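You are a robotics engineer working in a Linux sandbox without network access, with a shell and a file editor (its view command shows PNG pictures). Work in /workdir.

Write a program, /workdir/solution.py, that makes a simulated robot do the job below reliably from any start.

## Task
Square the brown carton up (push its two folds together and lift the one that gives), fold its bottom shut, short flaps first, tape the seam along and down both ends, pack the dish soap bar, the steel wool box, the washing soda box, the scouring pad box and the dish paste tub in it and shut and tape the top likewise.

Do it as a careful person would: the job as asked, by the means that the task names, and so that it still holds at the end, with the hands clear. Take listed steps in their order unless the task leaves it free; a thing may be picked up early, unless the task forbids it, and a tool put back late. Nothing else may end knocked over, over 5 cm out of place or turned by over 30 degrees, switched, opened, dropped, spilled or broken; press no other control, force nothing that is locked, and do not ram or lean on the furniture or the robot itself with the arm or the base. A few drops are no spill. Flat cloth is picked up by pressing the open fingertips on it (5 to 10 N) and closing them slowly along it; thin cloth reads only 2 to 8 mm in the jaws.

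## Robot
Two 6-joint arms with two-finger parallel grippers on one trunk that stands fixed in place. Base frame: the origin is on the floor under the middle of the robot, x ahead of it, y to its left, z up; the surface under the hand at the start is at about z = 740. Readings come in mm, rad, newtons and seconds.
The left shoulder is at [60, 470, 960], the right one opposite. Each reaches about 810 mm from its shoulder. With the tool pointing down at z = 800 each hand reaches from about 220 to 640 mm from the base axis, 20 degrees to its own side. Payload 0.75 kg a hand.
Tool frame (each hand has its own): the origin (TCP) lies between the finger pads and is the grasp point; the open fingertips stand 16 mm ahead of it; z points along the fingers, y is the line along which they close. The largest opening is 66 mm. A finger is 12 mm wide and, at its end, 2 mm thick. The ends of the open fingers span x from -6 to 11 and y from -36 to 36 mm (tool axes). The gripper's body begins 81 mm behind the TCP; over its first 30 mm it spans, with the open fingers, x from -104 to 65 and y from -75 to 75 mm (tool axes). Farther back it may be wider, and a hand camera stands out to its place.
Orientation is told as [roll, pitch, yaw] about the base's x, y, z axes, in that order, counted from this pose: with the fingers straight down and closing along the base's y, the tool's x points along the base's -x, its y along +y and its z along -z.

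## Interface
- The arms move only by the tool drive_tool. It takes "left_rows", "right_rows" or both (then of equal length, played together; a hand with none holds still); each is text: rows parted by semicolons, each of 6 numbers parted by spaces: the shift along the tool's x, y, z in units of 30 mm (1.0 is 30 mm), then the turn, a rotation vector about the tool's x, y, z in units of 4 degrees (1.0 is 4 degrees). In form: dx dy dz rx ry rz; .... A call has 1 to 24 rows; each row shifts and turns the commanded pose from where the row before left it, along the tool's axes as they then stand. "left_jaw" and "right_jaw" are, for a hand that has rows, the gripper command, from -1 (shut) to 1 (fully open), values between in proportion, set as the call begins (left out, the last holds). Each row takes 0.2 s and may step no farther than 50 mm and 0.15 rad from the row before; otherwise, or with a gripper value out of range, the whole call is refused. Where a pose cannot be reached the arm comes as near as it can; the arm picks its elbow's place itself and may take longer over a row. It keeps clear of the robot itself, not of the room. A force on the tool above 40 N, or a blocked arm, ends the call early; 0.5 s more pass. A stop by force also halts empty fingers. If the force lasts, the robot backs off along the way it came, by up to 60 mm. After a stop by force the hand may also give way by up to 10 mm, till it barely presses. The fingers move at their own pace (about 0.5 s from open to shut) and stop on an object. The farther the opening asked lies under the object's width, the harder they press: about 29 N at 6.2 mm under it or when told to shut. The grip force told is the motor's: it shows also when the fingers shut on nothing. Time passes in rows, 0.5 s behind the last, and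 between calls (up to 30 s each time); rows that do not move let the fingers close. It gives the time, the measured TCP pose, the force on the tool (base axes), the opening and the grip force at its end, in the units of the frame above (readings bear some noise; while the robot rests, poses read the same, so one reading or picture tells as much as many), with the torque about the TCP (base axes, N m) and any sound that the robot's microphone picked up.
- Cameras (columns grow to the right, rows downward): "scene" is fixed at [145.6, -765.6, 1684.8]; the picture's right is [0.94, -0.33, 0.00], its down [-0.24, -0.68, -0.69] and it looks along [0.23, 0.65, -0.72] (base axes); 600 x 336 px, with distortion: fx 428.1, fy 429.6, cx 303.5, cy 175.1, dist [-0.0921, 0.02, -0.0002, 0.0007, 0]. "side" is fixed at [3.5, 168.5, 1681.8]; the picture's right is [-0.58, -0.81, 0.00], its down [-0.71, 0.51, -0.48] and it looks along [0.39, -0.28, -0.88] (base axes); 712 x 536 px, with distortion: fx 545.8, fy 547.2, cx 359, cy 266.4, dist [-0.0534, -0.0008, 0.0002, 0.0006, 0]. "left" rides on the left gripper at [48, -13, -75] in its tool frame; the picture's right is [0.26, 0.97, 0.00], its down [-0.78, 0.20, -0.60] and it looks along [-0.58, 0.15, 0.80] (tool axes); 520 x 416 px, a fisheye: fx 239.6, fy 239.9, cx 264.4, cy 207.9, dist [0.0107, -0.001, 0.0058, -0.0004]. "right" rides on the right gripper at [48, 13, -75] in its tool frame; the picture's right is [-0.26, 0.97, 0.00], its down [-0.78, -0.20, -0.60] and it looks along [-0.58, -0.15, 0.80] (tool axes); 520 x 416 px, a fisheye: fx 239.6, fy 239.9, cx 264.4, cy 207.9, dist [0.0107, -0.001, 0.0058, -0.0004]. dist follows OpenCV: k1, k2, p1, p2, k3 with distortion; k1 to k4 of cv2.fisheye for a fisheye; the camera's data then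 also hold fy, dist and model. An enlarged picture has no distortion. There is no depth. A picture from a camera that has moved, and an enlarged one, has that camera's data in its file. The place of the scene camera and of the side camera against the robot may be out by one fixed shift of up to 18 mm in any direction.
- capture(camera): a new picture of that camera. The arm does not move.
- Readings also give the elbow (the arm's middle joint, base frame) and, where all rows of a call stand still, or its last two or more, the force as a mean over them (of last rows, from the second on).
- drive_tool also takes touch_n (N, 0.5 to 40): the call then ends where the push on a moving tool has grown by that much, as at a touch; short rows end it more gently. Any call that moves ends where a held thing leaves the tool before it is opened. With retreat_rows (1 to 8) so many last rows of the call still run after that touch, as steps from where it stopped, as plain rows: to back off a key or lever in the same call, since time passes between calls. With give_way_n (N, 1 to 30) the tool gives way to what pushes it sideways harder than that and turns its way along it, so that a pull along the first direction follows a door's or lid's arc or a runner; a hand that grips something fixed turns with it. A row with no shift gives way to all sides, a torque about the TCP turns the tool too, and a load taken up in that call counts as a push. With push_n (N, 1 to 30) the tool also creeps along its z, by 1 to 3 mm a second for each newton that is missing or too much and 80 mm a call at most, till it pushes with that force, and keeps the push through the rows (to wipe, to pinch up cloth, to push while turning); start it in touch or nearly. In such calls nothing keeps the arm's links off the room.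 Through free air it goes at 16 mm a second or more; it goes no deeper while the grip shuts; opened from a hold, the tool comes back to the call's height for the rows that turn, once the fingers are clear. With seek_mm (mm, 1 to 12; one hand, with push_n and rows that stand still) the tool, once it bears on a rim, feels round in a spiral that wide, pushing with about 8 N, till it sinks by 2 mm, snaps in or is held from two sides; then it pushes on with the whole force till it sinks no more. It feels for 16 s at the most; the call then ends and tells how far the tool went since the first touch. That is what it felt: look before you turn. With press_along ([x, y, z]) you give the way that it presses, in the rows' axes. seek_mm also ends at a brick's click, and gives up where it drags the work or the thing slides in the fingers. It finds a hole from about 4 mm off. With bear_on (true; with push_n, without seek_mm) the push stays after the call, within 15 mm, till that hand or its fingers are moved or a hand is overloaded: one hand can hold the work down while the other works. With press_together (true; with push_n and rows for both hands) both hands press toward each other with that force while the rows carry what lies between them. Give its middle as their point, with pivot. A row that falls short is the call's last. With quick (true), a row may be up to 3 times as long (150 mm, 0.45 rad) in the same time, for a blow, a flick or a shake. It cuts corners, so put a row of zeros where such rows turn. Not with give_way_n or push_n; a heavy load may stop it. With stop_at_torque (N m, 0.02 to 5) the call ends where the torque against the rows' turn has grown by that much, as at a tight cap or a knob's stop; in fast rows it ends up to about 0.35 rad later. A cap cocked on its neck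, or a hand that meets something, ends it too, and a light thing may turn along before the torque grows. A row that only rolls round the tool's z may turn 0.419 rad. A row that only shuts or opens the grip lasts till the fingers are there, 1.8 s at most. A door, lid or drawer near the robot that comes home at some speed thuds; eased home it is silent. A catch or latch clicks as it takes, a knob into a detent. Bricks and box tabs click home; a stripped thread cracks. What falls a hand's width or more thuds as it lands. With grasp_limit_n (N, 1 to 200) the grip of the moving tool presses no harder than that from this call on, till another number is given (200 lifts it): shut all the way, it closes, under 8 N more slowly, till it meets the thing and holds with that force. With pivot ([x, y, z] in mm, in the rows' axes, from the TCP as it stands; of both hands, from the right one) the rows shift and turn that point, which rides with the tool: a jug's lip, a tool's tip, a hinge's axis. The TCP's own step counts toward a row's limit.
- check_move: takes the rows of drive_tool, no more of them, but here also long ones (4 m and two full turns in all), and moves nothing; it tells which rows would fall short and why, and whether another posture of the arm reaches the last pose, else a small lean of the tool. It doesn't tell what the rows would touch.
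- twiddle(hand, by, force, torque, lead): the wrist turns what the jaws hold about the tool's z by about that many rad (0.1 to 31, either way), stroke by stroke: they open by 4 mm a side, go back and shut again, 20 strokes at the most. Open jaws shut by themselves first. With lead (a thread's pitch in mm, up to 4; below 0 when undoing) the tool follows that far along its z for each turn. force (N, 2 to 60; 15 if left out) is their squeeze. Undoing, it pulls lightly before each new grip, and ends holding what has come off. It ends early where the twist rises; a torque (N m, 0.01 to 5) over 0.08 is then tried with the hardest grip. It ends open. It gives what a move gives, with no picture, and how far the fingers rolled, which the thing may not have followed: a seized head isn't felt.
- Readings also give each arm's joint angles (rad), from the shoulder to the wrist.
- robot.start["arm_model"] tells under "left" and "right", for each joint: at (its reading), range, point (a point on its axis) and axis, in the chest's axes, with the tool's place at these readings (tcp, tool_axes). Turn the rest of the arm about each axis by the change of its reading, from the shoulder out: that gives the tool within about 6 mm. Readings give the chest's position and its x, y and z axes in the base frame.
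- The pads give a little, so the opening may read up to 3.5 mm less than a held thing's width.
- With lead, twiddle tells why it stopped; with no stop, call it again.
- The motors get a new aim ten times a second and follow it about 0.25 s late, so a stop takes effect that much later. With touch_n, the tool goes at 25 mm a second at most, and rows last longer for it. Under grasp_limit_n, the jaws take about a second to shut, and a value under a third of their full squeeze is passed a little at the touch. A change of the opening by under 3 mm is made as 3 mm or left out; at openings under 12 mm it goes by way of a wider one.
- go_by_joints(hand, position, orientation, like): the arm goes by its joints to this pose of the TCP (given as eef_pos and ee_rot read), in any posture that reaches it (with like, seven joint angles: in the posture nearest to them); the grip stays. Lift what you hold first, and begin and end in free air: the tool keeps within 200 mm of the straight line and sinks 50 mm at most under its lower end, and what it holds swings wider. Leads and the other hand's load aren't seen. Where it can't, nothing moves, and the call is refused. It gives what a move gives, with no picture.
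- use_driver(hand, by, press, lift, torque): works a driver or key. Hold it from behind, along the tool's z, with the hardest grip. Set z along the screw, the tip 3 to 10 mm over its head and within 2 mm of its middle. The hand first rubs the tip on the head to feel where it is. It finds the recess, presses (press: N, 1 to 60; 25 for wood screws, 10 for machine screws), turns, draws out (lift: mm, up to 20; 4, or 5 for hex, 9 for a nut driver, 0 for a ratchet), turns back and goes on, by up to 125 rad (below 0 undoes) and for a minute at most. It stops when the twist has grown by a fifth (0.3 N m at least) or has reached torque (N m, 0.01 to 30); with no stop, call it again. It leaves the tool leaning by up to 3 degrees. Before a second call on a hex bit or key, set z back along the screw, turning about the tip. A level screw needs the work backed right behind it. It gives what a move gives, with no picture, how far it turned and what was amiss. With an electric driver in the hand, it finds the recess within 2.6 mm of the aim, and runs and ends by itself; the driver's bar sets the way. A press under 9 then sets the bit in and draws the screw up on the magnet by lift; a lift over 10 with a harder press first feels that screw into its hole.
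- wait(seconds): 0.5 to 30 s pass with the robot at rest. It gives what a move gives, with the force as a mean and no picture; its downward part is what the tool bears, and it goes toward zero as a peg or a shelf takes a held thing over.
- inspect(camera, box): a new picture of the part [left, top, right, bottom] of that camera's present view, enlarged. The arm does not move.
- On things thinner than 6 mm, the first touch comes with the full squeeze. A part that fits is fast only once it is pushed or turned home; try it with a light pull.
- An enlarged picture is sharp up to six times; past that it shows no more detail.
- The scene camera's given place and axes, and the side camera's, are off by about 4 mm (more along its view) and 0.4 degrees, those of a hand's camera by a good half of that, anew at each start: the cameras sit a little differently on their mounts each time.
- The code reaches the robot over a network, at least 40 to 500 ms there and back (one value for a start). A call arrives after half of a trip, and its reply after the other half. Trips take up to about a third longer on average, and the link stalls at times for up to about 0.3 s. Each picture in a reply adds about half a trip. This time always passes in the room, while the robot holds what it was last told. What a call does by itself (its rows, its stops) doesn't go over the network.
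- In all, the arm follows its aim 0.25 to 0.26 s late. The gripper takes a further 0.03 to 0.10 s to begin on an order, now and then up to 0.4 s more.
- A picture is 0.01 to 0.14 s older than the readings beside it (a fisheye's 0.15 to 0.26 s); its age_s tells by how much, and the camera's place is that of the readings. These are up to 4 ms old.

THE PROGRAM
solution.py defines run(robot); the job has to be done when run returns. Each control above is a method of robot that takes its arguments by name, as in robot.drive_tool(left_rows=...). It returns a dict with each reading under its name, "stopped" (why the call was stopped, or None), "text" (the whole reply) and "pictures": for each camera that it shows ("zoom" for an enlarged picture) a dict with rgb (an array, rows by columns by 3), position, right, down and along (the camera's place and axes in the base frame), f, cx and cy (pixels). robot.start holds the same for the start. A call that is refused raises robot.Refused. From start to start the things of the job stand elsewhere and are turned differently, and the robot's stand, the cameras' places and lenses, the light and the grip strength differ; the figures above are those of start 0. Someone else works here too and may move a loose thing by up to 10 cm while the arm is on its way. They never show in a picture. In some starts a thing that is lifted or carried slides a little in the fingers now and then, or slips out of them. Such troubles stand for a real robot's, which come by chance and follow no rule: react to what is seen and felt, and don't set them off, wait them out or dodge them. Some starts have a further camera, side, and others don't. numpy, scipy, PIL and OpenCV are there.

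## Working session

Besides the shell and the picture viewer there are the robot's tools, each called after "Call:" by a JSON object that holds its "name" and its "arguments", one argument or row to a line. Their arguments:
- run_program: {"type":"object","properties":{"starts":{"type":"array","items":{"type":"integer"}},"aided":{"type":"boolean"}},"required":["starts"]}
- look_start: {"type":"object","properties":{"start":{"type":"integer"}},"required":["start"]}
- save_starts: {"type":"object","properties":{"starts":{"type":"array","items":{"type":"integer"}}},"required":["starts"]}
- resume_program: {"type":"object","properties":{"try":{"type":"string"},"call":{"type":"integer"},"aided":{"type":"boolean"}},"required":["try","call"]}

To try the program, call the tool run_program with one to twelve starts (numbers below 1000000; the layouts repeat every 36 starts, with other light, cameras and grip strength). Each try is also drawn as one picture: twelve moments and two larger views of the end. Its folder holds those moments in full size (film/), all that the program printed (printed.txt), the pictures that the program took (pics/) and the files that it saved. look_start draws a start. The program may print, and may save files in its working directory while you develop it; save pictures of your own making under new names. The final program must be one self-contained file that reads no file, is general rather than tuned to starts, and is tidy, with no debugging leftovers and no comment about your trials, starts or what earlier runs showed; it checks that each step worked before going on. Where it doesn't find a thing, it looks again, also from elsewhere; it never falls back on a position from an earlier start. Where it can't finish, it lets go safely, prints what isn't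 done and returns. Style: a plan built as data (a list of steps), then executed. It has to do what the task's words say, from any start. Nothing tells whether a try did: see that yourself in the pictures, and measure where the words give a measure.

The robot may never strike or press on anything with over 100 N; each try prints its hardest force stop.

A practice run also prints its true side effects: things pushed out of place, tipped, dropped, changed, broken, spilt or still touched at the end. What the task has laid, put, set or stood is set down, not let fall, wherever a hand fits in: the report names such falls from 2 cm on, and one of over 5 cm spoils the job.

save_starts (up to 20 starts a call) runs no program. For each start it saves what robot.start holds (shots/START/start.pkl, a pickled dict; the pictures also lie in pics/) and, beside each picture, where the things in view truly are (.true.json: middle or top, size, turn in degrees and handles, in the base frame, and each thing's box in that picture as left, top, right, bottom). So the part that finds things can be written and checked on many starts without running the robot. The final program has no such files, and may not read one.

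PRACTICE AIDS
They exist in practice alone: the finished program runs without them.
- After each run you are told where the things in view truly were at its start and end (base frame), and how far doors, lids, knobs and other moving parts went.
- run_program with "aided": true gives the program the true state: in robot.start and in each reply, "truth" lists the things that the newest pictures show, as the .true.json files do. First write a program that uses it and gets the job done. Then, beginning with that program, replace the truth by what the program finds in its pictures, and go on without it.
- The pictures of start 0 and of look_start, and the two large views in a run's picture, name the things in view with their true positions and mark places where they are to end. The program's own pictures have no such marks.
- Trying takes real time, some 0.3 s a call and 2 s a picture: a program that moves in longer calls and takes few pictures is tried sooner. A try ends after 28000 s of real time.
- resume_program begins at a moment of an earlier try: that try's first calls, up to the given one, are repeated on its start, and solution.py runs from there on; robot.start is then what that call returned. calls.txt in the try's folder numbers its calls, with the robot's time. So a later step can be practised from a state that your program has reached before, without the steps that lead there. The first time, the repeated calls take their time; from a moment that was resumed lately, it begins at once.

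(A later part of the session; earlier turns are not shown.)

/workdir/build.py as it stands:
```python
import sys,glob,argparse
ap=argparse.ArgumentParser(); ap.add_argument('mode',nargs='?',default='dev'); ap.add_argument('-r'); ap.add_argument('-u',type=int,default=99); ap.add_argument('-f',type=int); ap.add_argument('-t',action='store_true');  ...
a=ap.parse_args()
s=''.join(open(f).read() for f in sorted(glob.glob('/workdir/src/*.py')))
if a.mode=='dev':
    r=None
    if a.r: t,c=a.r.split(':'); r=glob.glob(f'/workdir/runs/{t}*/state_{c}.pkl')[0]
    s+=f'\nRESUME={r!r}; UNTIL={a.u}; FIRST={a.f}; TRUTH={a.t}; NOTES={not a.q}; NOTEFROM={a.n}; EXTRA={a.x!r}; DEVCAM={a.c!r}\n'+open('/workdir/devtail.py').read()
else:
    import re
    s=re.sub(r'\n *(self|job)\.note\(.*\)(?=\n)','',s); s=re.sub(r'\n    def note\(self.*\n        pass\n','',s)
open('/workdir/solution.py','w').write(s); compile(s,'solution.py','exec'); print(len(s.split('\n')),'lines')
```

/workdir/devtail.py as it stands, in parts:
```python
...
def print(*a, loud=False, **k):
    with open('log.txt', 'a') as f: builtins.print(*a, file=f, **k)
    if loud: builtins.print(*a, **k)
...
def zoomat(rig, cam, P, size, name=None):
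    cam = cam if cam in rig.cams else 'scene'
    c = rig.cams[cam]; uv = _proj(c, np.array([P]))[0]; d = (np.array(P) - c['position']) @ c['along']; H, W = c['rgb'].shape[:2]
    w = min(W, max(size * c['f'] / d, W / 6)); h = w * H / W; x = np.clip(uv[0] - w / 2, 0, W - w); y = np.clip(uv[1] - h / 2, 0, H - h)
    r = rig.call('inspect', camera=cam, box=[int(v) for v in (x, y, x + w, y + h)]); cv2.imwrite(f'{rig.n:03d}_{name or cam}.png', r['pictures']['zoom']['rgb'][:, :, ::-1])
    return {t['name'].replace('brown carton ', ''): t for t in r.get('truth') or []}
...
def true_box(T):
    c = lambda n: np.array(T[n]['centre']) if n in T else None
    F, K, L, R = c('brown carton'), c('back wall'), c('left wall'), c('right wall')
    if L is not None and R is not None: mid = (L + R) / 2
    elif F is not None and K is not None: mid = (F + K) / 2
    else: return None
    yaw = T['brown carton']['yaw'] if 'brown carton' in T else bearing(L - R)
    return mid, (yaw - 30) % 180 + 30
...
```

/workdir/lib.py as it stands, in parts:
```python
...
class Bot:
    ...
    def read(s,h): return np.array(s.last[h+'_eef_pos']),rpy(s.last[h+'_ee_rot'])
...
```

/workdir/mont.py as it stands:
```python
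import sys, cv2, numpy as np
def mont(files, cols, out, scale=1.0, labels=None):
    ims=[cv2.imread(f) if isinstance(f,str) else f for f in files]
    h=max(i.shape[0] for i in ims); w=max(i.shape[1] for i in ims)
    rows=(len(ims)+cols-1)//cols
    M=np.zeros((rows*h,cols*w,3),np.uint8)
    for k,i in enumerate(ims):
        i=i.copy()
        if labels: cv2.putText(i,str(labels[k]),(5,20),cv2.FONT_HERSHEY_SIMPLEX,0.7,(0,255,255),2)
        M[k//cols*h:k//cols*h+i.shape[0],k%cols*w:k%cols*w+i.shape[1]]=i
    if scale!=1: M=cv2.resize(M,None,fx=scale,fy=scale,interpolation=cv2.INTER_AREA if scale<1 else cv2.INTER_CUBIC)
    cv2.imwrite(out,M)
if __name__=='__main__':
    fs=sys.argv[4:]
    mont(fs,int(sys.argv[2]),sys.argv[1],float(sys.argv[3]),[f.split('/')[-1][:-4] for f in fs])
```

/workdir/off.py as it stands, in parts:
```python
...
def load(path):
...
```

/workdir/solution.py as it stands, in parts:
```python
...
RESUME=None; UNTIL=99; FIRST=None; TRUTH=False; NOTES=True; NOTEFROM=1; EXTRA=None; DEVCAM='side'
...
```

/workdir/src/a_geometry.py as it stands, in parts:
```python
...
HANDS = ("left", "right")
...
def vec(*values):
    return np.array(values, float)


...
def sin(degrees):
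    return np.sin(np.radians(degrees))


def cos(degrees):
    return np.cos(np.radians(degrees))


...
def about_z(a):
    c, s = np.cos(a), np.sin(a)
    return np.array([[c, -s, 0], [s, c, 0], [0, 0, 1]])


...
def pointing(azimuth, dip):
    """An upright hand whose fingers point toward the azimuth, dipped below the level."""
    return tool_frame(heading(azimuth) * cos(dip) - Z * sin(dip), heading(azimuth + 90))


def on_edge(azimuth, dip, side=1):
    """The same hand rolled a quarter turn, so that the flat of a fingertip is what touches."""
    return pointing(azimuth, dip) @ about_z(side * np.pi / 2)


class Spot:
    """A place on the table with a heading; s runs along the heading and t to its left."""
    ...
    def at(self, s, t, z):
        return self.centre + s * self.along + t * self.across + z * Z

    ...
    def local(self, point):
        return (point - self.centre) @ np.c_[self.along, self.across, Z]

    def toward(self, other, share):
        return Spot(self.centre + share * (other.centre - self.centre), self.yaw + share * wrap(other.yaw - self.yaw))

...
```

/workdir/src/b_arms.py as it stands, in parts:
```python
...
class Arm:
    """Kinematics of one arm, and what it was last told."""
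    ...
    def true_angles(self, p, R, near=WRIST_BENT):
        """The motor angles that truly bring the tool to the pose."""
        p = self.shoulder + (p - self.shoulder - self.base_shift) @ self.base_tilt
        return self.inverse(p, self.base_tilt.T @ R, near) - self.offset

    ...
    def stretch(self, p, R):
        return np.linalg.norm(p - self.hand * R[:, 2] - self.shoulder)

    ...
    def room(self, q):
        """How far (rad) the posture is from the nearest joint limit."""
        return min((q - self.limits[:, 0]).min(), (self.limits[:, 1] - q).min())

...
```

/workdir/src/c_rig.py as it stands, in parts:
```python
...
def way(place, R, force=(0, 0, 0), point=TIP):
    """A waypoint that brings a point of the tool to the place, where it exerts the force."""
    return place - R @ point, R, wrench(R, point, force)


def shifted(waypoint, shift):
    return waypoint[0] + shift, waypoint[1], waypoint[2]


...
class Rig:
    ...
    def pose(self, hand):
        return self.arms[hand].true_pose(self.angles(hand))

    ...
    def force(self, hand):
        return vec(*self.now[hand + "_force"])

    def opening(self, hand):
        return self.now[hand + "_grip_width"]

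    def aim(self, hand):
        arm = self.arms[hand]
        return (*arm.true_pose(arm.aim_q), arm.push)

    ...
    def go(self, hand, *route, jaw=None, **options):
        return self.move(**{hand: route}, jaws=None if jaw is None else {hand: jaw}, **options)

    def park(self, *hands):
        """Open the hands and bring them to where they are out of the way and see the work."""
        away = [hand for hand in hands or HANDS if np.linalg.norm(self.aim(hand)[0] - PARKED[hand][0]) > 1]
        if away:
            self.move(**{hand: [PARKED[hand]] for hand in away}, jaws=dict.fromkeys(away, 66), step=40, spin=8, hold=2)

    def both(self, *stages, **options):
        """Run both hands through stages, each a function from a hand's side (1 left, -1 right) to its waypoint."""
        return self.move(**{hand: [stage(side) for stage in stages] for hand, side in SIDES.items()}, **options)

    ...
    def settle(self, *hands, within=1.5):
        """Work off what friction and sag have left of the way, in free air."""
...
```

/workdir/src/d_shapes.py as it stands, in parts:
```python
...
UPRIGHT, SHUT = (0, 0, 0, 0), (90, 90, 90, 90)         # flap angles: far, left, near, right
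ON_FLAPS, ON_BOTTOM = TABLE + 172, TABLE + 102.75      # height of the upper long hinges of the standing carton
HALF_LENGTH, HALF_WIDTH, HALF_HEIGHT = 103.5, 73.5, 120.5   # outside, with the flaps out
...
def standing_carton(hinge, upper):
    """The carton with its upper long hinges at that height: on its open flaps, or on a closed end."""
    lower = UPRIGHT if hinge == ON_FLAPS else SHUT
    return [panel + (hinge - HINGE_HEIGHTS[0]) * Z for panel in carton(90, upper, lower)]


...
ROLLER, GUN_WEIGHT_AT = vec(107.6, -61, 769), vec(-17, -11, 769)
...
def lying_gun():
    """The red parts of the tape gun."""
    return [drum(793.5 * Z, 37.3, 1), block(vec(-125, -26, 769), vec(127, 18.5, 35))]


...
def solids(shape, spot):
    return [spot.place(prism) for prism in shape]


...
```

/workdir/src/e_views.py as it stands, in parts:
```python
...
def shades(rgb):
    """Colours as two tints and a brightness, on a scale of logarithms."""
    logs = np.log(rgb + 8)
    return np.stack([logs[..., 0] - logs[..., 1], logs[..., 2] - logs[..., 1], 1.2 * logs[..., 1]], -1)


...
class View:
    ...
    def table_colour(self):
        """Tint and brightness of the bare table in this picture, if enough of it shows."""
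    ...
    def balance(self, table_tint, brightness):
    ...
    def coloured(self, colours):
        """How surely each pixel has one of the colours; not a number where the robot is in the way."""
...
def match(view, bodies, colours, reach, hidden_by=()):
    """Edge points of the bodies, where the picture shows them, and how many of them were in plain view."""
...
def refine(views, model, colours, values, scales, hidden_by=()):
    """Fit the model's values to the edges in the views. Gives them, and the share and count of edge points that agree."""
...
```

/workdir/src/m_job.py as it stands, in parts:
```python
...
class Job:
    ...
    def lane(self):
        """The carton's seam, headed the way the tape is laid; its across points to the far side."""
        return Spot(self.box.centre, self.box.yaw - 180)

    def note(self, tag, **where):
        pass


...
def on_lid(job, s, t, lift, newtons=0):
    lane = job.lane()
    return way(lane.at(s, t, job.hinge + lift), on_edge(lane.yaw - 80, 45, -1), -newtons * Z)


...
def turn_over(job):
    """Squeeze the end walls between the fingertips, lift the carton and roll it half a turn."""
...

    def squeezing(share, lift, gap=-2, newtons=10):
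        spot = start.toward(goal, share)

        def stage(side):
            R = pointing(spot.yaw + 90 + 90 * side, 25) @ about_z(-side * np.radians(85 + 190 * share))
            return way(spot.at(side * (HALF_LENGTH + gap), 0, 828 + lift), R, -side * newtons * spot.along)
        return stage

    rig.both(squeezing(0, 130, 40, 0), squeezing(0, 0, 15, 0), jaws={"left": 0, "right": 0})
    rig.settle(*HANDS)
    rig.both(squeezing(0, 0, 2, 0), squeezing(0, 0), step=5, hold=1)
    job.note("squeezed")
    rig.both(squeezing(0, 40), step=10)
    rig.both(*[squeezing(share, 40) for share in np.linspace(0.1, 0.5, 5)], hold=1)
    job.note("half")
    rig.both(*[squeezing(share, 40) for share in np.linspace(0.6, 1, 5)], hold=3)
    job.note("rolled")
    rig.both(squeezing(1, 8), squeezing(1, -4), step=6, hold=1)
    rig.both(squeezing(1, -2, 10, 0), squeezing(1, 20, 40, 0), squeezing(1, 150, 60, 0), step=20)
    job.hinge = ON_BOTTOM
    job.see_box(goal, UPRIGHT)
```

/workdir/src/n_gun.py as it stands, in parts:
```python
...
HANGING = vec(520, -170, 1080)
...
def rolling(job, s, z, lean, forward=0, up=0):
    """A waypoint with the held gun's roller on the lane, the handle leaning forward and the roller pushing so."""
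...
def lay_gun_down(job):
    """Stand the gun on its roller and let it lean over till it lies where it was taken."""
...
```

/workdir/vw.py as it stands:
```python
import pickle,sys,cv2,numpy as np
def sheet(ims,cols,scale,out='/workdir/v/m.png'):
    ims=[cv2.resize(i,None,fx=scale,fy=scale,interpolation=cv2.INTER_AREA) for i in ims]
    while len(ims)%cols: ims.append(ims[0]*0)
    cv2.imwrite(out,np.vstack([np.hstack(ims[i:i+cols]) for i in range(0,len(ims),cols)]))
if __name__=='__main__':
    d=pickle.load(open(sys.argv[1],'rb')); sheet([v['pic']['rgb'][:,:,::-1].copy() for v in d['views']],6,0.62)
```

View /workdir/v/m.png

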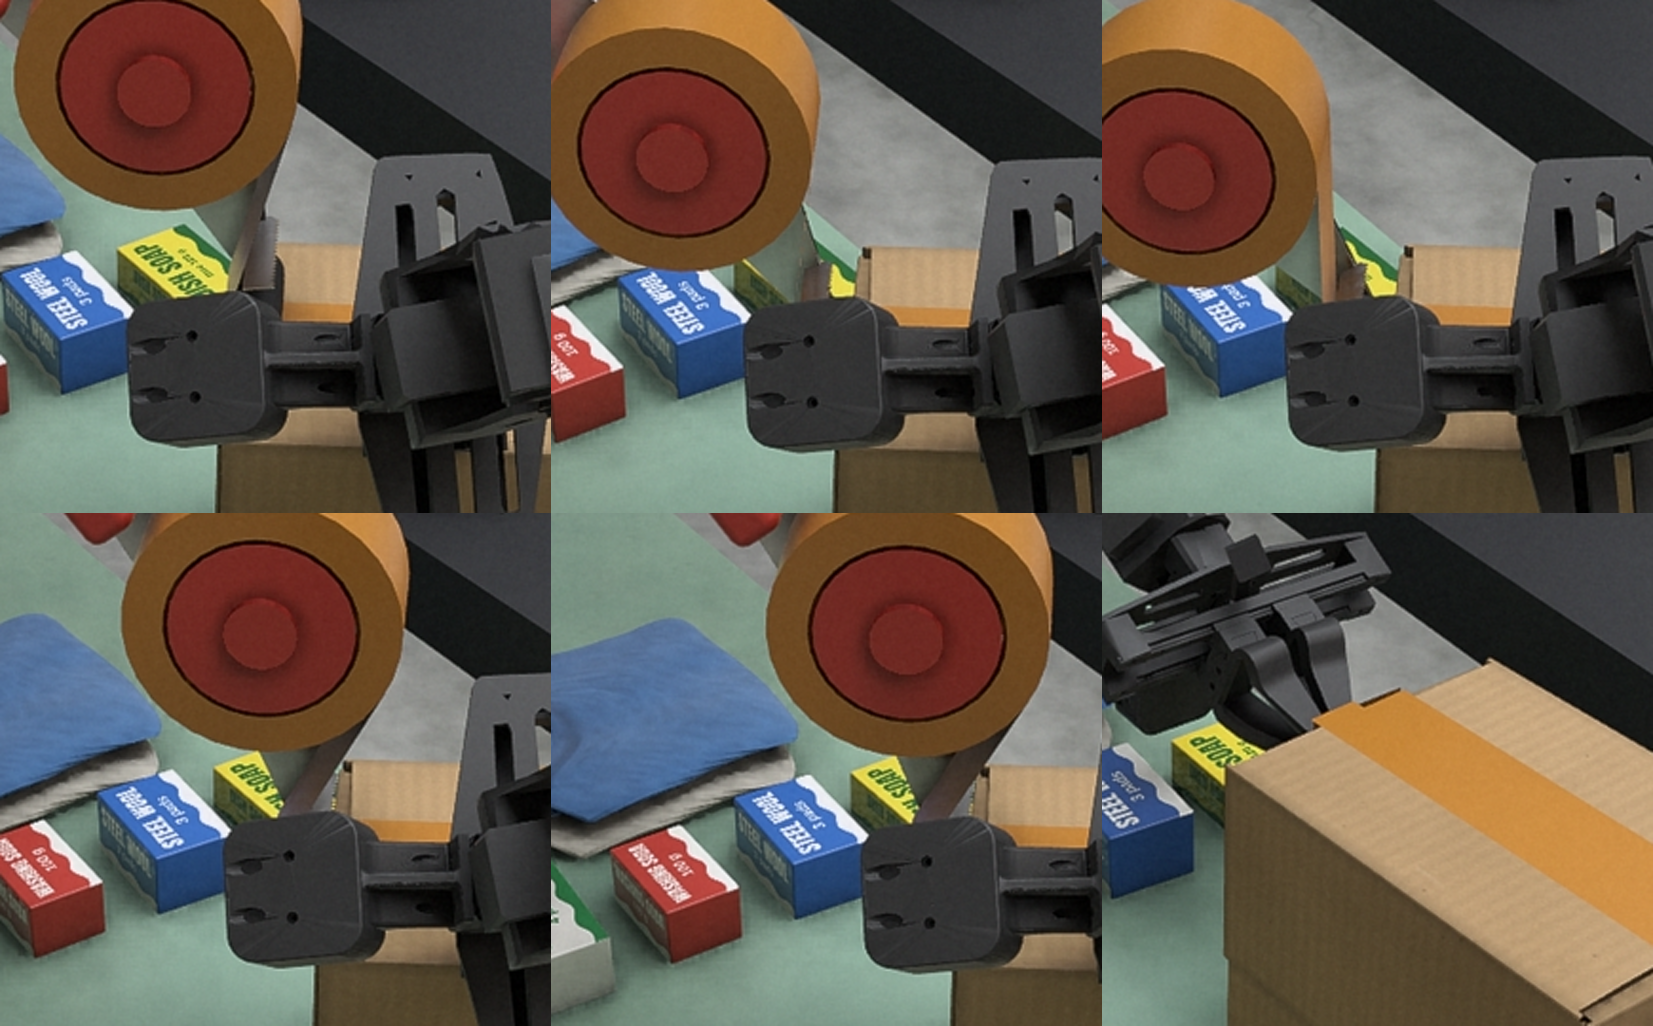

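```bash
cd /workdir/runs && sed -n '175,179p' 065_start20/calls.txt | cut -c1-300; ls 065_start20/pics | tail -5; python3 ../mont.py ../v/m.png 4 0.62 065_start26/16[24]_*.png 065_start26/17[468]_*.png 065_start26/180_*.png 065_start26/214*.png 065_start26/219*.png 065_start33/183_*.png 065_start33/19[468]_*.png 065_start33/20[02]_*.png 065_start33/207*.png 065_start33/209*.png
```

```text
175 366.1 s drive_tool
176 366.2 s inspect
177 369.5 s drive_tool
178 369.5 s inspect
179 374.6 s drive_tool
302_left.png
304_left.json
304_left.png
306_left.json
306_left.png
```

View /workdir/v/m.png

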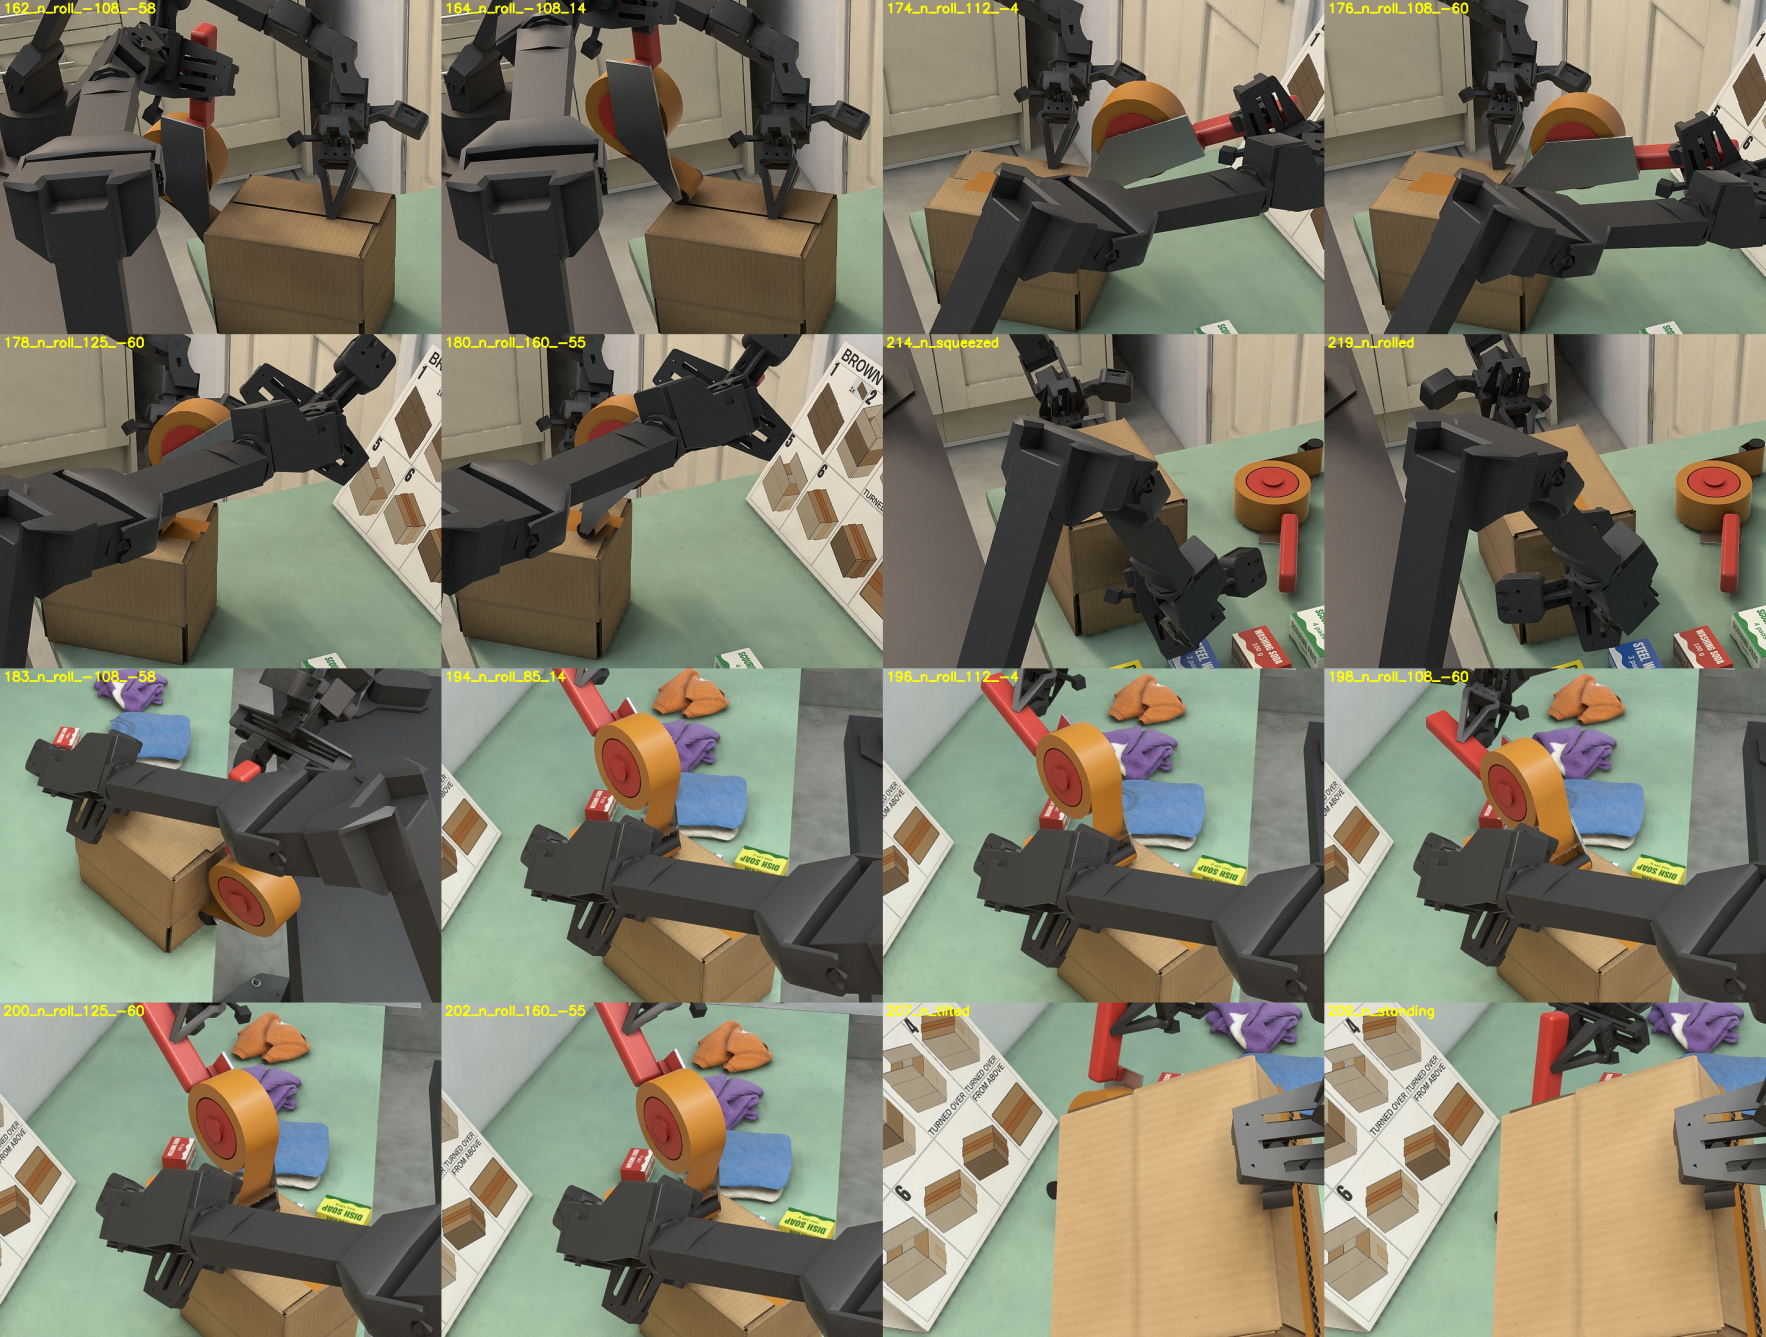

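```bash
cd /workdir && cat runs/065_start20/pics/$(ls runs/065_start20/pics | grep zoom | grep json | head -1); ls runs/065_start20/pics | grep zoom | grep png | tr '\n' ' '; cat > gunfit.py <<'E'
"""python3 gunfit.py RUNDIR : true gun pose on the lane from the side zooms of the roll notes"""
import sys,json,re,os
exec(open('/workdir/off.py').read())
class SV(View):
    def __init__(s,png,js):
        s.lens=dict(js,rgb=cv2.imread(png)[:,:,::-1]); s.eye0=np.array(js['position'],float); s.eye=s.eye0.copy(); s.axes=np.c_[js['right'],js['down'],js['along']]
        s.rgb=cv2.GaussianBlur(s.lens['rgb'].astype(np.float32),(0,0),.7); s.shades=shades(s.rgb)
    def project(s,P):
        r=(P-s.eye)@s.axes; return r[...,:2]/r[...,2:]*s.lens['f']+[s.lens['cx'],s.lens['cy']]
def zoom(run,png):
    im=cv2.imread(png)
    for j in sorted(glob.glob(run+'/pics/*zoom*.json')):
        o=cv2.imread(j[:-4]+'png')
        if o.shape==im.shape and abs(o[::8,::8].astype(int)-im[::8,::8]).mean()<1: return SV(png,json.load(open(j)))
def gun_on(lane,hinge,s,t,z,lean):
    al=-Z*cos(lean)-lane.along*sin(lean); A=np.c_[al,np.cross(lane.across,al),lane.across]
    return [lane.at(s,t,hinge+z)+(p-ROLLER)@A.T for p in lying_gun()]
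if __name__=='__main__':
    run=glob.glob('/workdir/runs/'+sys.argv[1]+'*')[0]; shift=None; tc=None; T=[]
    for l in open(run+'/log.txt'):
        m=re.match(r'#(\d+) roll (\S+) (\S+?)( \S+)?:.*box\[(.*)\] (\d+)',l)
        if not m: continue
        v=zoom(run,glob.glob(f'{run}/{int(m[1]):03d}_*.png')[0]); c=np.array(m[5].split(),float); box=Spot(c,float(m[6])); hinge=ON_FLAPS if c[2]>830 else ON_BOTTOM; lane=Spot(c,box.yaw-180)
        tc=tc or v.table_colour(); v.balance(*tc)
        if shift is None:
            f=lambda x:[b+x for b in solids(standing_carton(hinge,SHUT),box)]
            best=max((refine([v],f,'card',vec(a,b,0),vec(15,15,15)) for a in (-12,0,12) for b in (-12,0,12)),key=lambda r:r[2]); shift=best[0]; print('shift',*best)
        v.eye=v.eye0-shift; s0,z0=float(m[2]),float(m[3]); red=np.nan_to_num(v.coloured('red'))>.5
        def iou(x):
            im=np.zeros(red.shape,np.uint8)
            for b in gun_on(lane,hinge,x[0],0,x[1],x[2]): cv2.fillConvexPoly(im,cv2.convexHull(np.int32(v.project(b.reshape(-1,3)))),1)
            return (im&red).sum()-.5*(im&~red&~v.blocked).sum()
        from scipy.optimize import minimize
        G=[(s0+a,z0+b,c_) for a in range(-60,31,15) for b in range(-20,81,15) for c_ in range(-10,95,8)]; x=np.array(max(G,key=iou),float)
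        x=minimize(lambda x:-iou(x),x,method='Nelder-Mead',options=dict(initial_simplex=x+np.r_[np.zeros((1,3)),np.diag([6,6,4.])],xatol=.3)).x
        r=refine([v],lambda x:gun_on(lane,hinge,x[0],0,x[1],x[2]),'red',x,vec(10,10,5)); print(m[1],'sent',m[2],m[3],m[4] or '','true s,z,lean',r[0],f'{r[1]:.2f}')
E
python3 gunfit.py 065_start20
```

```text
{"position": [821.6, 499.4, 1379.7], "right": [-0.857, 0.5153, 0.0], "down": [0.324, 0.5388, -0.7777], "along": [-0.4007, -0.6665, -0.6287], "f": 1023.3, "cx": 217.3, "cy": 242.1, "age_s": 0.072}073_zoom.png 077_zoom.png 086_zoom.png 100_zoom.png 117_zoom.png 131_zoom.png 147_zoom.png 153_zoom.png 164_zoom.png 168_zoom.png 181_zoom.png 190_zoom.png 194_zoom.png 197_zoom.png 199_zoom.png 201_zoom.png 206_zoom.png 208_zoom.png 210_zoom.png 212_zoom.png 214_zoom.png 220_zoom.png 222_zoom.png 224_zoom.png 227_zoom.png 245_zoom.png 248_zoom.png 250_zoom.png 266_zoom.png 274_zoom.png 276_zoom.png 281_zoom.png 285_zoom.png 299_zoom.png shift [-10.1   6.2  14.3] 0.8551724137931035 124
164 sent -108 -58  true s,z,lean [-120.2  -67.6    8.6] 0.76
166 sent -108 14  true s,z,lean [-87.8  12.7   3.2] 0.62
168 sent -85 16  true s,z,lean [-78.2   4.    7. ] 0.55
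170 sent -30 14  true s,z,lean [ 4.2 89.3 28.6] 0.33
174 sent 85 14  true s,z,lean [92.2  8.8 48.9] 0.90
176 sent 112 -4  true s,z,lean [113.6 -12.5  57. ] 0.77
178 sent 108 -60  true s,z,lean [114.3 -13.8  63.7] 0.61
180 sent 125 -60  true s,z,lean [116.8  -8.   35.7] 0.95
182 sent 160 -55  true s,z,lean [114.3  -8.   35.3] 0.96
```

```bash
cd /workdir && python3 - <<'E'
import cv2,glob,numpy as np,pickle
def crop(f,x,y,w):
    im=cv2.imread(glob.glob(f)[0]); return cv2.resize(im[y:y+w,x:x+w],(560,560),interpolation=cv2.INTER_CUBIC)
T=[crop('runs/065_start20/194_*.png',240,330,200),crop('runs/065_start20/187_*.png',230,200,200),crop('runs/065_start26/164_*.png',260,150,220),crop('runs/065_start26/180_*.png',130,210,200),crop('runs/065_start33/198_*.png',270,180,200),crop('runs/065_start20/170_*.png',280,200,200)]
cv2.imwrite('v/m.png',np.vstack([np.hstack(T[:3]),np.hstack(T[3:])]))
E
ls runs | head -80 | tr '\n' ' '; ls v
```

```text
003_start20 004_start0 005_start2 005_start4 006_start3 007_start20 008_start20 009_start17 009_start20 010_start20 011_start20 012_start20 013_start20 014_start20 015_start20 016_start20 017_start20 018_start20 019_start20 020_start20 021_start20 022_start20 023_start20 024_start20 025_start20 026_start20 027_start20 028_start20 029_start20 030_start20 031_start20 032_start20 033_start20 034_start20 035_start20 036_start20 037_start20 038_start20 039_start20 040_start20 041_start20 042_start20 043_start20 044_start20 045_start20 046_start20 047_start20 048_start20 049_start20 050_start20 051_start20 052_start20 053_start20 054_start20 055_start20 056_start20 057_start20 058_start20 059_start20 060_start20 062_start20 062_start24 062_start41 062_start87 063_start20 064_start20 065_start0 065_start1 065_start20 065_start24 065_start26 065_start33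 a.png
b.png
l0.png
l1.png
l2.png
m.png
m2.png
```

View /workdir/v/m.png

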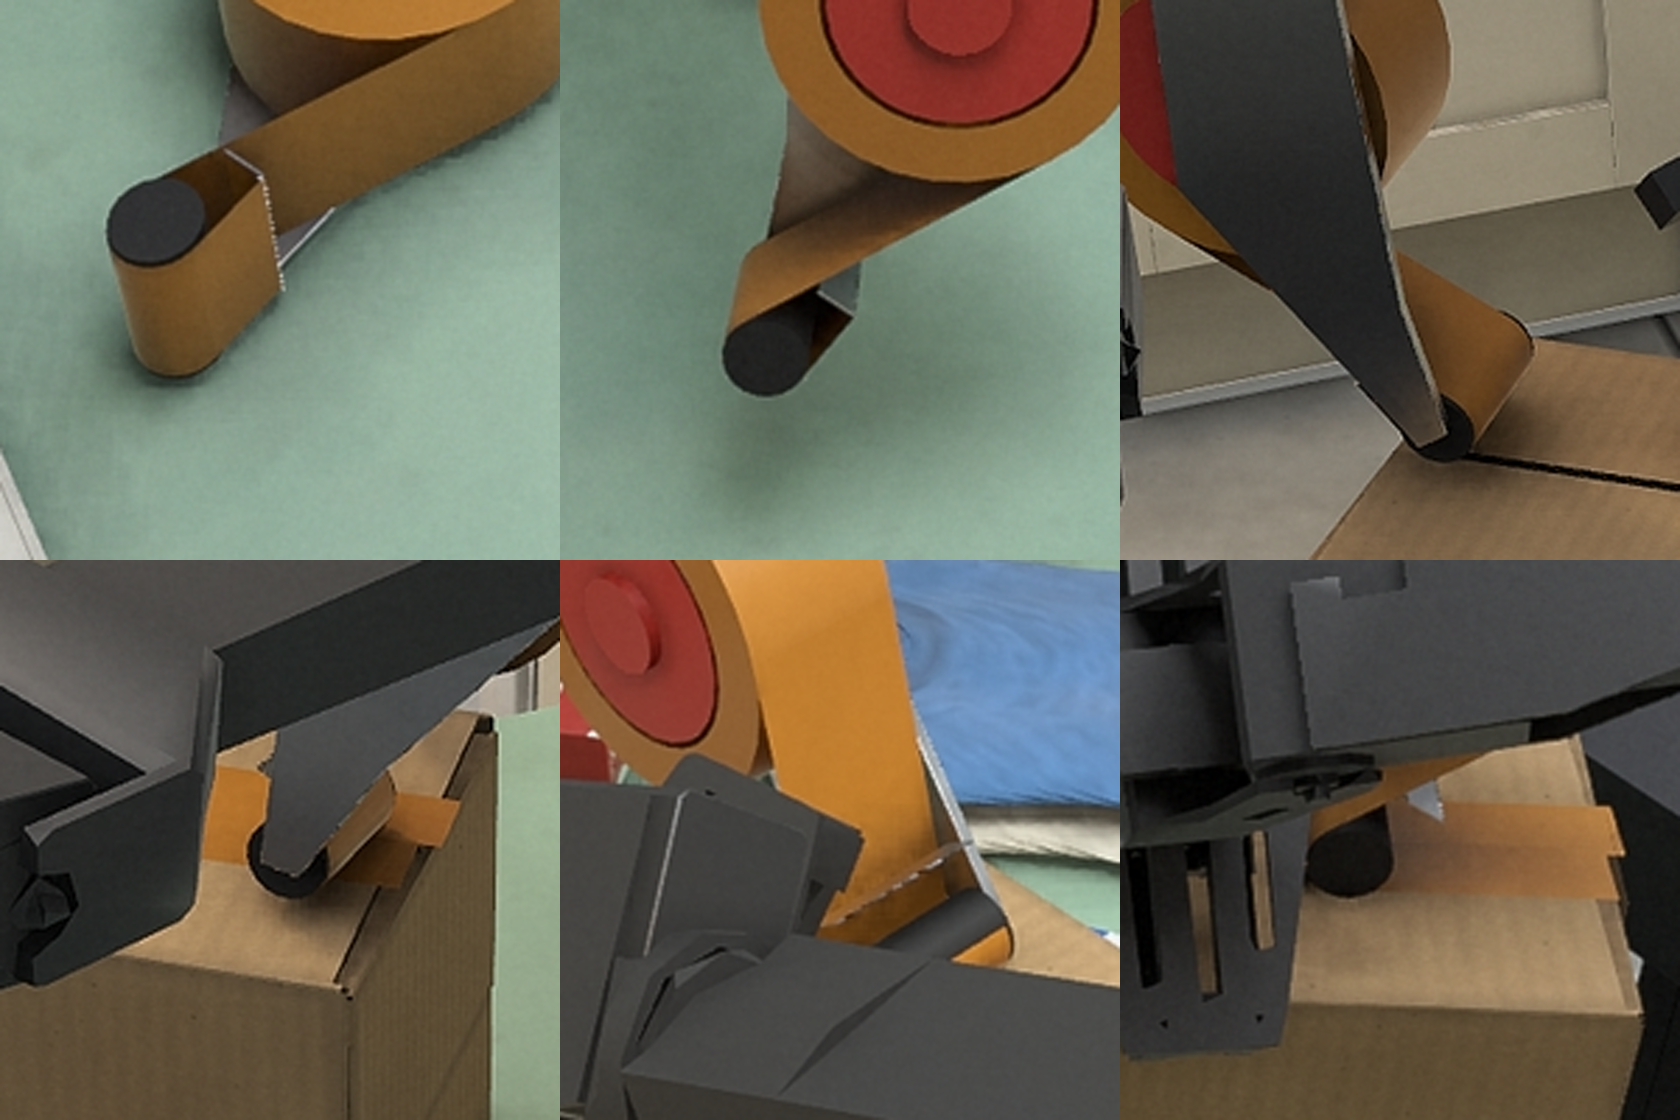

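```bash
cd /workdir
python3 - <<'E'
s=open('src/m_job.py').read()
a=s.index("    def squeezing(share"); b=s.index("    job.hinge = ON_BOTTOM")
s=s[:a]+'''    def squeezing(share, lift, gap=-2, newtons=10):
        spot = start.toward(goal, share)

        def stage(side):
            R = on_edge(spot.yaw, 30, -1)
            if side > 0:
                R = pointing(spot.yaw - 180, 0) @ about_z(np.radians(90 - 180 * share))
            return way(spot.at(side * (HALF_LENGTH + gap), 0, 828 + lift), R, -side * newtons * spot.along)
        return stage

    rig.both(squeezing(0, 130, 40, 0), squeezing(0, 0, 15, 0), jaws={"left": 50, "right": 0})
    rig.settle(*HANDS)
    rig.both(squeezing(0, 0, 2, 0), squeezing(0, 0), step=5, hold=1)
    job.note("squeezed")
    rig.both(squeezing(0, 40), step=10)
    job.note("lifted")
    rig.both(*[squeezing(share, 40) for share in np.linspace(0.1, 0.5, 5)], hold=1)
    job.note("half")
    rig.both(*[squeezing(share, 40) for share in np.linspace(0.6, 1, 5)], hold=3)
    job.note("rolled")
    rig.both(squeezing(1, 8), squeezing(1, -2), step=6, hold=1)
    job.note("set")
    rig.both(squeezing(1, 0, 10, 0), squeezing(1, 20, 40, 0), squeezing(1, 150, 60, 0), step=20)
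'''+s[b:]
open('src/m_job.py','w').write(s)
E
cat > /tmp/ik.py <<'E'
exec(open('/workdir/off.py').read())
ST=pickle.load(open('/workdir/shots/20/start.pkl','rb')); A={h:Arm(h,ST) for h in HANDS}
np.set_printoptions(precision=2)
print(A['left'].limits.T)
for c in ((330,10),(380,10),(380,95),(330,95)):
    sp=Spot(c,90)
    for r in (90,0,-90):
        w=way(sp.at(103,0,828),pointing(-90,0)@about_z(np.radians(r))); q=A['left'].true_angles(*w[:2]); print(c,r,q,round(A['left'].room(q),2),round(A['left'].stretch(*w[:2])))
    for sd in (1,-1):
        w=way(sp.at(-103,0,828),on_edge(90,30,sd)); q=A['right'].true_angles(*w[:2]); print('  R',sd,q,round(A['right'].room(q),2),round(A['right'].stretch(*w[:2])), 'bigcam dir',-w[1][:,0])
E
python3 /tmp/ik.py
```

```text
[[-3.05 -1.82  0.03 -3.05 -1.83 -3.05]
 [ 3.05  1.22  3.11  3.05  2.2   3.05]]
(330, 10) 90 [-0.49  0.81  2.19 -2.05  1.5  -1.7 ] 0.42 330
(330, 10) 0 [-0.48  0.8   2.18 -2.05  1.5   3.  ] 0.06 331
(330, 10) -90 [-0.48  0.81  2.17 -2.04  1.5   1.42] 0.41 335
  R 1 [ 0.61  0.47  2.17  1.84  0.83 -1.01] 0.75 334 bigcam dir [ 1. -0.  0.]
  R -1 [0.62 0.47 2.19 1.86 0.83 2.11] 0.76 329 bigcam dir [-1.  0.  0.]
(380, 10) 90 [-0.42  0.84  2.02 -1.98  1.46 -1.83] 0.38 372
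(380, 10) 0 [-0.42  0.83  2.01 -1.97  1.45  2.87] 0.19 373
(380, 10) -90 [-0.41  0.85  2.   -1.97  1.45  1.29] 0.38 377
  R 1 [ 0.53  0.55  2.    1.68  0.85 -0.88] 0.67 376 bigcam dir [ 1. -0.  0.]
  R -1 [0.54 0.54 2.02 1.7  0.85 2.25] 0.68 371 bigcam dir [-1.  0.  0.]
(380, 95) 90 [-0.18  0.82  2.11 -1.74  1.53 -1.78] 0.4 348
(380, 95) 0 [-0.17  0.81  2.11 -1.74  1.53  2.92] 0.13 350
(380, 95) -90 [-0.17  0.82  2.09 -1.74  1.53  1.35] 0.4 354
  R 1 [ 0.71  0.65  1.78  1.72  0.73 -0.73] 0.57 425 bigcam dir [ 1. -0.  0.]
  R -1 [0.71 0.64 1.8  1.74 0.73 2.39] 0.58 421 bigcam dir [-1.  0.  0.]
(330, 95) 90 [-0.21  0.8   2.29 -1.78  1.56 -1.63] 0.43 303
(330, 95) 0 [-0.21  0.79  2.28 -1.78  1.56  3.07] -0.02 305
(330, 95) -90 [-0.2   0.8   2.27 -1.77  1.56  1.5 ] 0.42 309
  R 1 [ 0.79  0.57  1.95  1.9   0.7  -0.88] 0.65 388 bigcam dir [ 1. -0.  0.]
  R -1 [0.8  0.57 1.96 1.92 0.7  2.24] 0.66 384 bigcam dir [-1.  0.  0.]
```

```bash
cd /workdir && python3 - <<'E'
s=open('src/m_job.py').read()
s=s.replace("R = on_edge(spot.yaw, 30, -1)","R = on_edge(spot.yaw, 30)").replace("about_z(np.radians(90 - 180 * share))","about_z(np.radians(90 + 180 * share))")
open('src/m_job.py','w').write(s)
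E
cat > x1.py <<'E'
lane=job.lane()
def L(v): return np.array([v@lane.along,v@lane.across,v[2]])
def roll(*stages,step=5,hold=1,pic=True):
    rig.go("right", *[rolling(job, *stage) for stage in stages], step=step, spin=3, hold=hold)
    p,R=rig.pose('right'); o,A=job.held; r=lane.local(p+R@(o+A@ROLLER))-job.hinge*Z; u=R@A[:,0]
    T=zoomat(rig,'side',lane.at(min(stages[-1][0],115)+40,0,job.hinge+50),330,'n_roll') if pic else {}
    b=true_box(T) if pic else None
    print(f'#{rig.n} roll {stages[-1][0]} {stages[-1][1]} {stages[-1][2]}: ff{stages[-1][3:]} rigid{r} lean {np.degrees(np.arctan2(-u@lane.along,-u[2])):.0f} F{L(rig.force("right"))} M{L(np.array(rig.now["right_moment"]))*100} w{rig.opening("right")}',*([f'box{b[0]} {b[1]:.0f}'] if b else []))
rig.go("right", shifted(rig.aim("right"), (job.hinge + 275 - HANGING[2]) * Z), rolling(job, -60, 60, 5),
           rolling(job, -140, 40, 5), rolling(job, -135, -58, 5), step=15, spin=3, hold=2)
roll((-120, -58, 5), (-108, -58, 5, 6), hold=2)
roll((-108, -30, 5, 6, 2),pic=False)
roll((-108, 0, 5, 6, 2),pic=False)
roll((-108, 14, 5, 4, 2),pic=False)
roll((-100, 18, 6, 3), (-85, 16, 8, 2, -3), step=4,pic=False)
roll((-70, 14, 10, 2, -7), (-30, 14, 10, 2, -7),pic=False)
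rig.go("left", on_lid(job, 42, -9, 12), on_lid(job, 30, 48, 12), on_lid(job, 30, 50, 2, 22), step=10, hold=1)
roll((30, 14, 30, 2, -7),pic=False)
rig.go("left", on_lid(job, 30, 50, 15), on_lid(job, -50, 50, 15), on_lid(job, -50, 50, 2, 22), step=10, hold=1)
roll((85, 14, 50, 2, -7), step=6)
roll((105, 14, 50, 2, -5))
roll((120, 12, 50, 2, -3))
roll((135, 12, 50, 2, 0))
roll((135, -5, 50, 0, 0))
roll((125, -20, 50, 0, 0))
roll((125, -40, 50, 0, -3))
roll((112, -40, 50, -6, -3))
roll((105, -25, 50, -10, -3))
roll((105, -60, 50, -10, -6))
roll((105, -60, 30, -6, -6))
roll((140, -60, 30))
roll((190, -60, 30))
roll((240, 0, 20))
rig.go("left", on_lid(job, -50, 50, 20), on_lid(job, -50, 150, 120), step=20)
rig.park('left'); job.flaps=SHUT
lay_gun_down(job); turn_over(job); job.note('over',cam='side')
E
python3 build.py -r 065_start20:160 -x /workdir/x1.py
```

```text
1729 lines
```

Call:
{"name": "resume_program", "arguments": {
  "try": "065_start20",
  "call": 160,
  "aided": true
}}

```text
start 20: the program ran to its end; ended at 475 s after 83 calls; force stops 0; side effects: none; picture: runs/066_start20/film.png
truly, at the start (base frame, mm): brown carton middle [441.0, 70.0, 742.0], turned -90.0 degrees; dish soap bar middle [344.0, -255.0, 755.0], turned -88.0 degrees; brown carton inside top [396.0, 70.0, 813.0], turned -90.0 degrees; steel wool box middle [425.0, -255.0, 760.0], turned -92.0 degrees; washing soda box middle [506.0, -255.0, 758.0], turned -89.0 degrees; scouring pad box middle [587.0, -255.0, 759.0], turned -91.0 degrees; dish paste tub middle [650.0, -343.0, 759.0], turned -104.0 degrees; brown carton left wall middle [441.0, 100.0, 748.0], turned to 2.0 degrees (shut 90.0, open 0.0); brown carton left bottom flap middle [359.0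, 100.0, 748.0], turned to 0.0 degrees (shut 90.0, open 0.0); folded blue t-shirt middle [461.0, -424.0, 770.0], turned -89.0 degrees; brown carton front bottom flap middle [355.0, 70.0, 742.0], turned to 0.0 degrees (shut 90.0, open 0.0); folded cream t-shirt middle [467.0, -419.0, 750.0], turned -91.0 degrees; brown carton left top flap middle [523.0, 100.0, 748.0], turned to 0.0 degrees (shut 90.0, open 0.0); brown carton front top flap middle [527.0, 70.0, 742.0], turned to 0.0 degrees (shut 90.0, open 0.0); brown carton back wall middle [441.0, -70.0, 751.0], turned to 178.0 degrees (shut 90.0, open 0.0); brown carton back bottom flap middle [355.0, -70.0, 751.0], turned to 0.0 degrees (shut 90.0, open 0.0)
truly, at the end (base frame, mm): brown carton middle [453.0, 12.0, 792.0], turned -92.0 degrees; dish soap bar middle [344.0, -255.0, 755.0], turned -88.0 degrees; brown carton inside top [382.0, 15.0, 748.0], turned -92.0 degrees; steel wool box middle [425.0, -255.0, 760.0], turned -92.0 degrees; washing soda box middle [506.0, -255.0, 758.0], turned -89.0 degrees; scouring pad box middle [587.0, -255.0, 759.0], turned -91.0 degrees; dish paste tub middle [650.0, -343.0, 759.0], turned -104.0 degrees; brown carton right top flap middle [378.0, -90.0, 875.0], turned to 0.0 degrees (shut 90.0, open 0.0); brown carton left top flap middle [385.0, 113.0, 875.0], turned to 1.4 degrees (shut 90.0, open 0.0); brown carton back top flap middle [310.0, 11.0, 879.0], turned to 0.1 degrees (shut 90.0, open 0.0); brown carton right wall middle [378.0, -90.0, 792.0], turned to 87.2 degrees (shut 90.0, open 0.0); brown carton front top flap middle [453.0, 12.0, 879.0], turned to 0.7 degrees (shut 90.0, open 0.0); brown carton left wall middle [385.0, 114.0, 792.0], turned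 to 87.2 degrees (shut 90.0, open 0.0); brown carton back wall middle [310.0, 11.0, 792.0], turned to 92.8 degrees (shut 90.0, open 0.0); brown carton right bottom flap middle [378.0, -54.0, 746.0], turned to 90.0 degrees (shut 90.0, open 0.0); brown carton left bottom flap middle [386.0, 78.0, 746.0], turned to 90.0 degrees (shut 90.0, open 0.0)
truly, parts that move: brown carton left wall turns from 90 (shut) to 0 (open) degrees: 2 at the start, 2 to 135 on the way, 87.2 at the end; brown carton left bottom flap turns from 90 (shut) to 0 (open) degrees: 0 at the start, 0 to 147.8 on the way, 90 at the end; brown carton front bottom flap turns from 90 (shut) to 0 (open) degrees: 0 at the start, 0 to 90.9 on the way, 90.3 at the end; brown carton left top flap turns from 90 (shut) to 0 (open) degrees: 0 at the start, 0 to 3.8 on the way, 1.4 at the end; brown carton front top flap turns from 90 (shut) to 0 (open) degrees: 0 at the start, 0 to 8 on the way, 0.7 at the end; brown carton back wall turns from 90 (shut) to 0 (open) degrees: 178 at the start, 45 to 178 on the way, 92.8 at the end; brown carton back bottom flap turns from 90 (shut) to 0 (open) degrees: 0 at the start, -10.6 to 90.4 on the way, 90.3 at the end; brown carton right bottom flap turns from 90 (shut) to 0 (open) degrees: -0 at the start, -0 to 147.1 on the way, 90 at the end
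```

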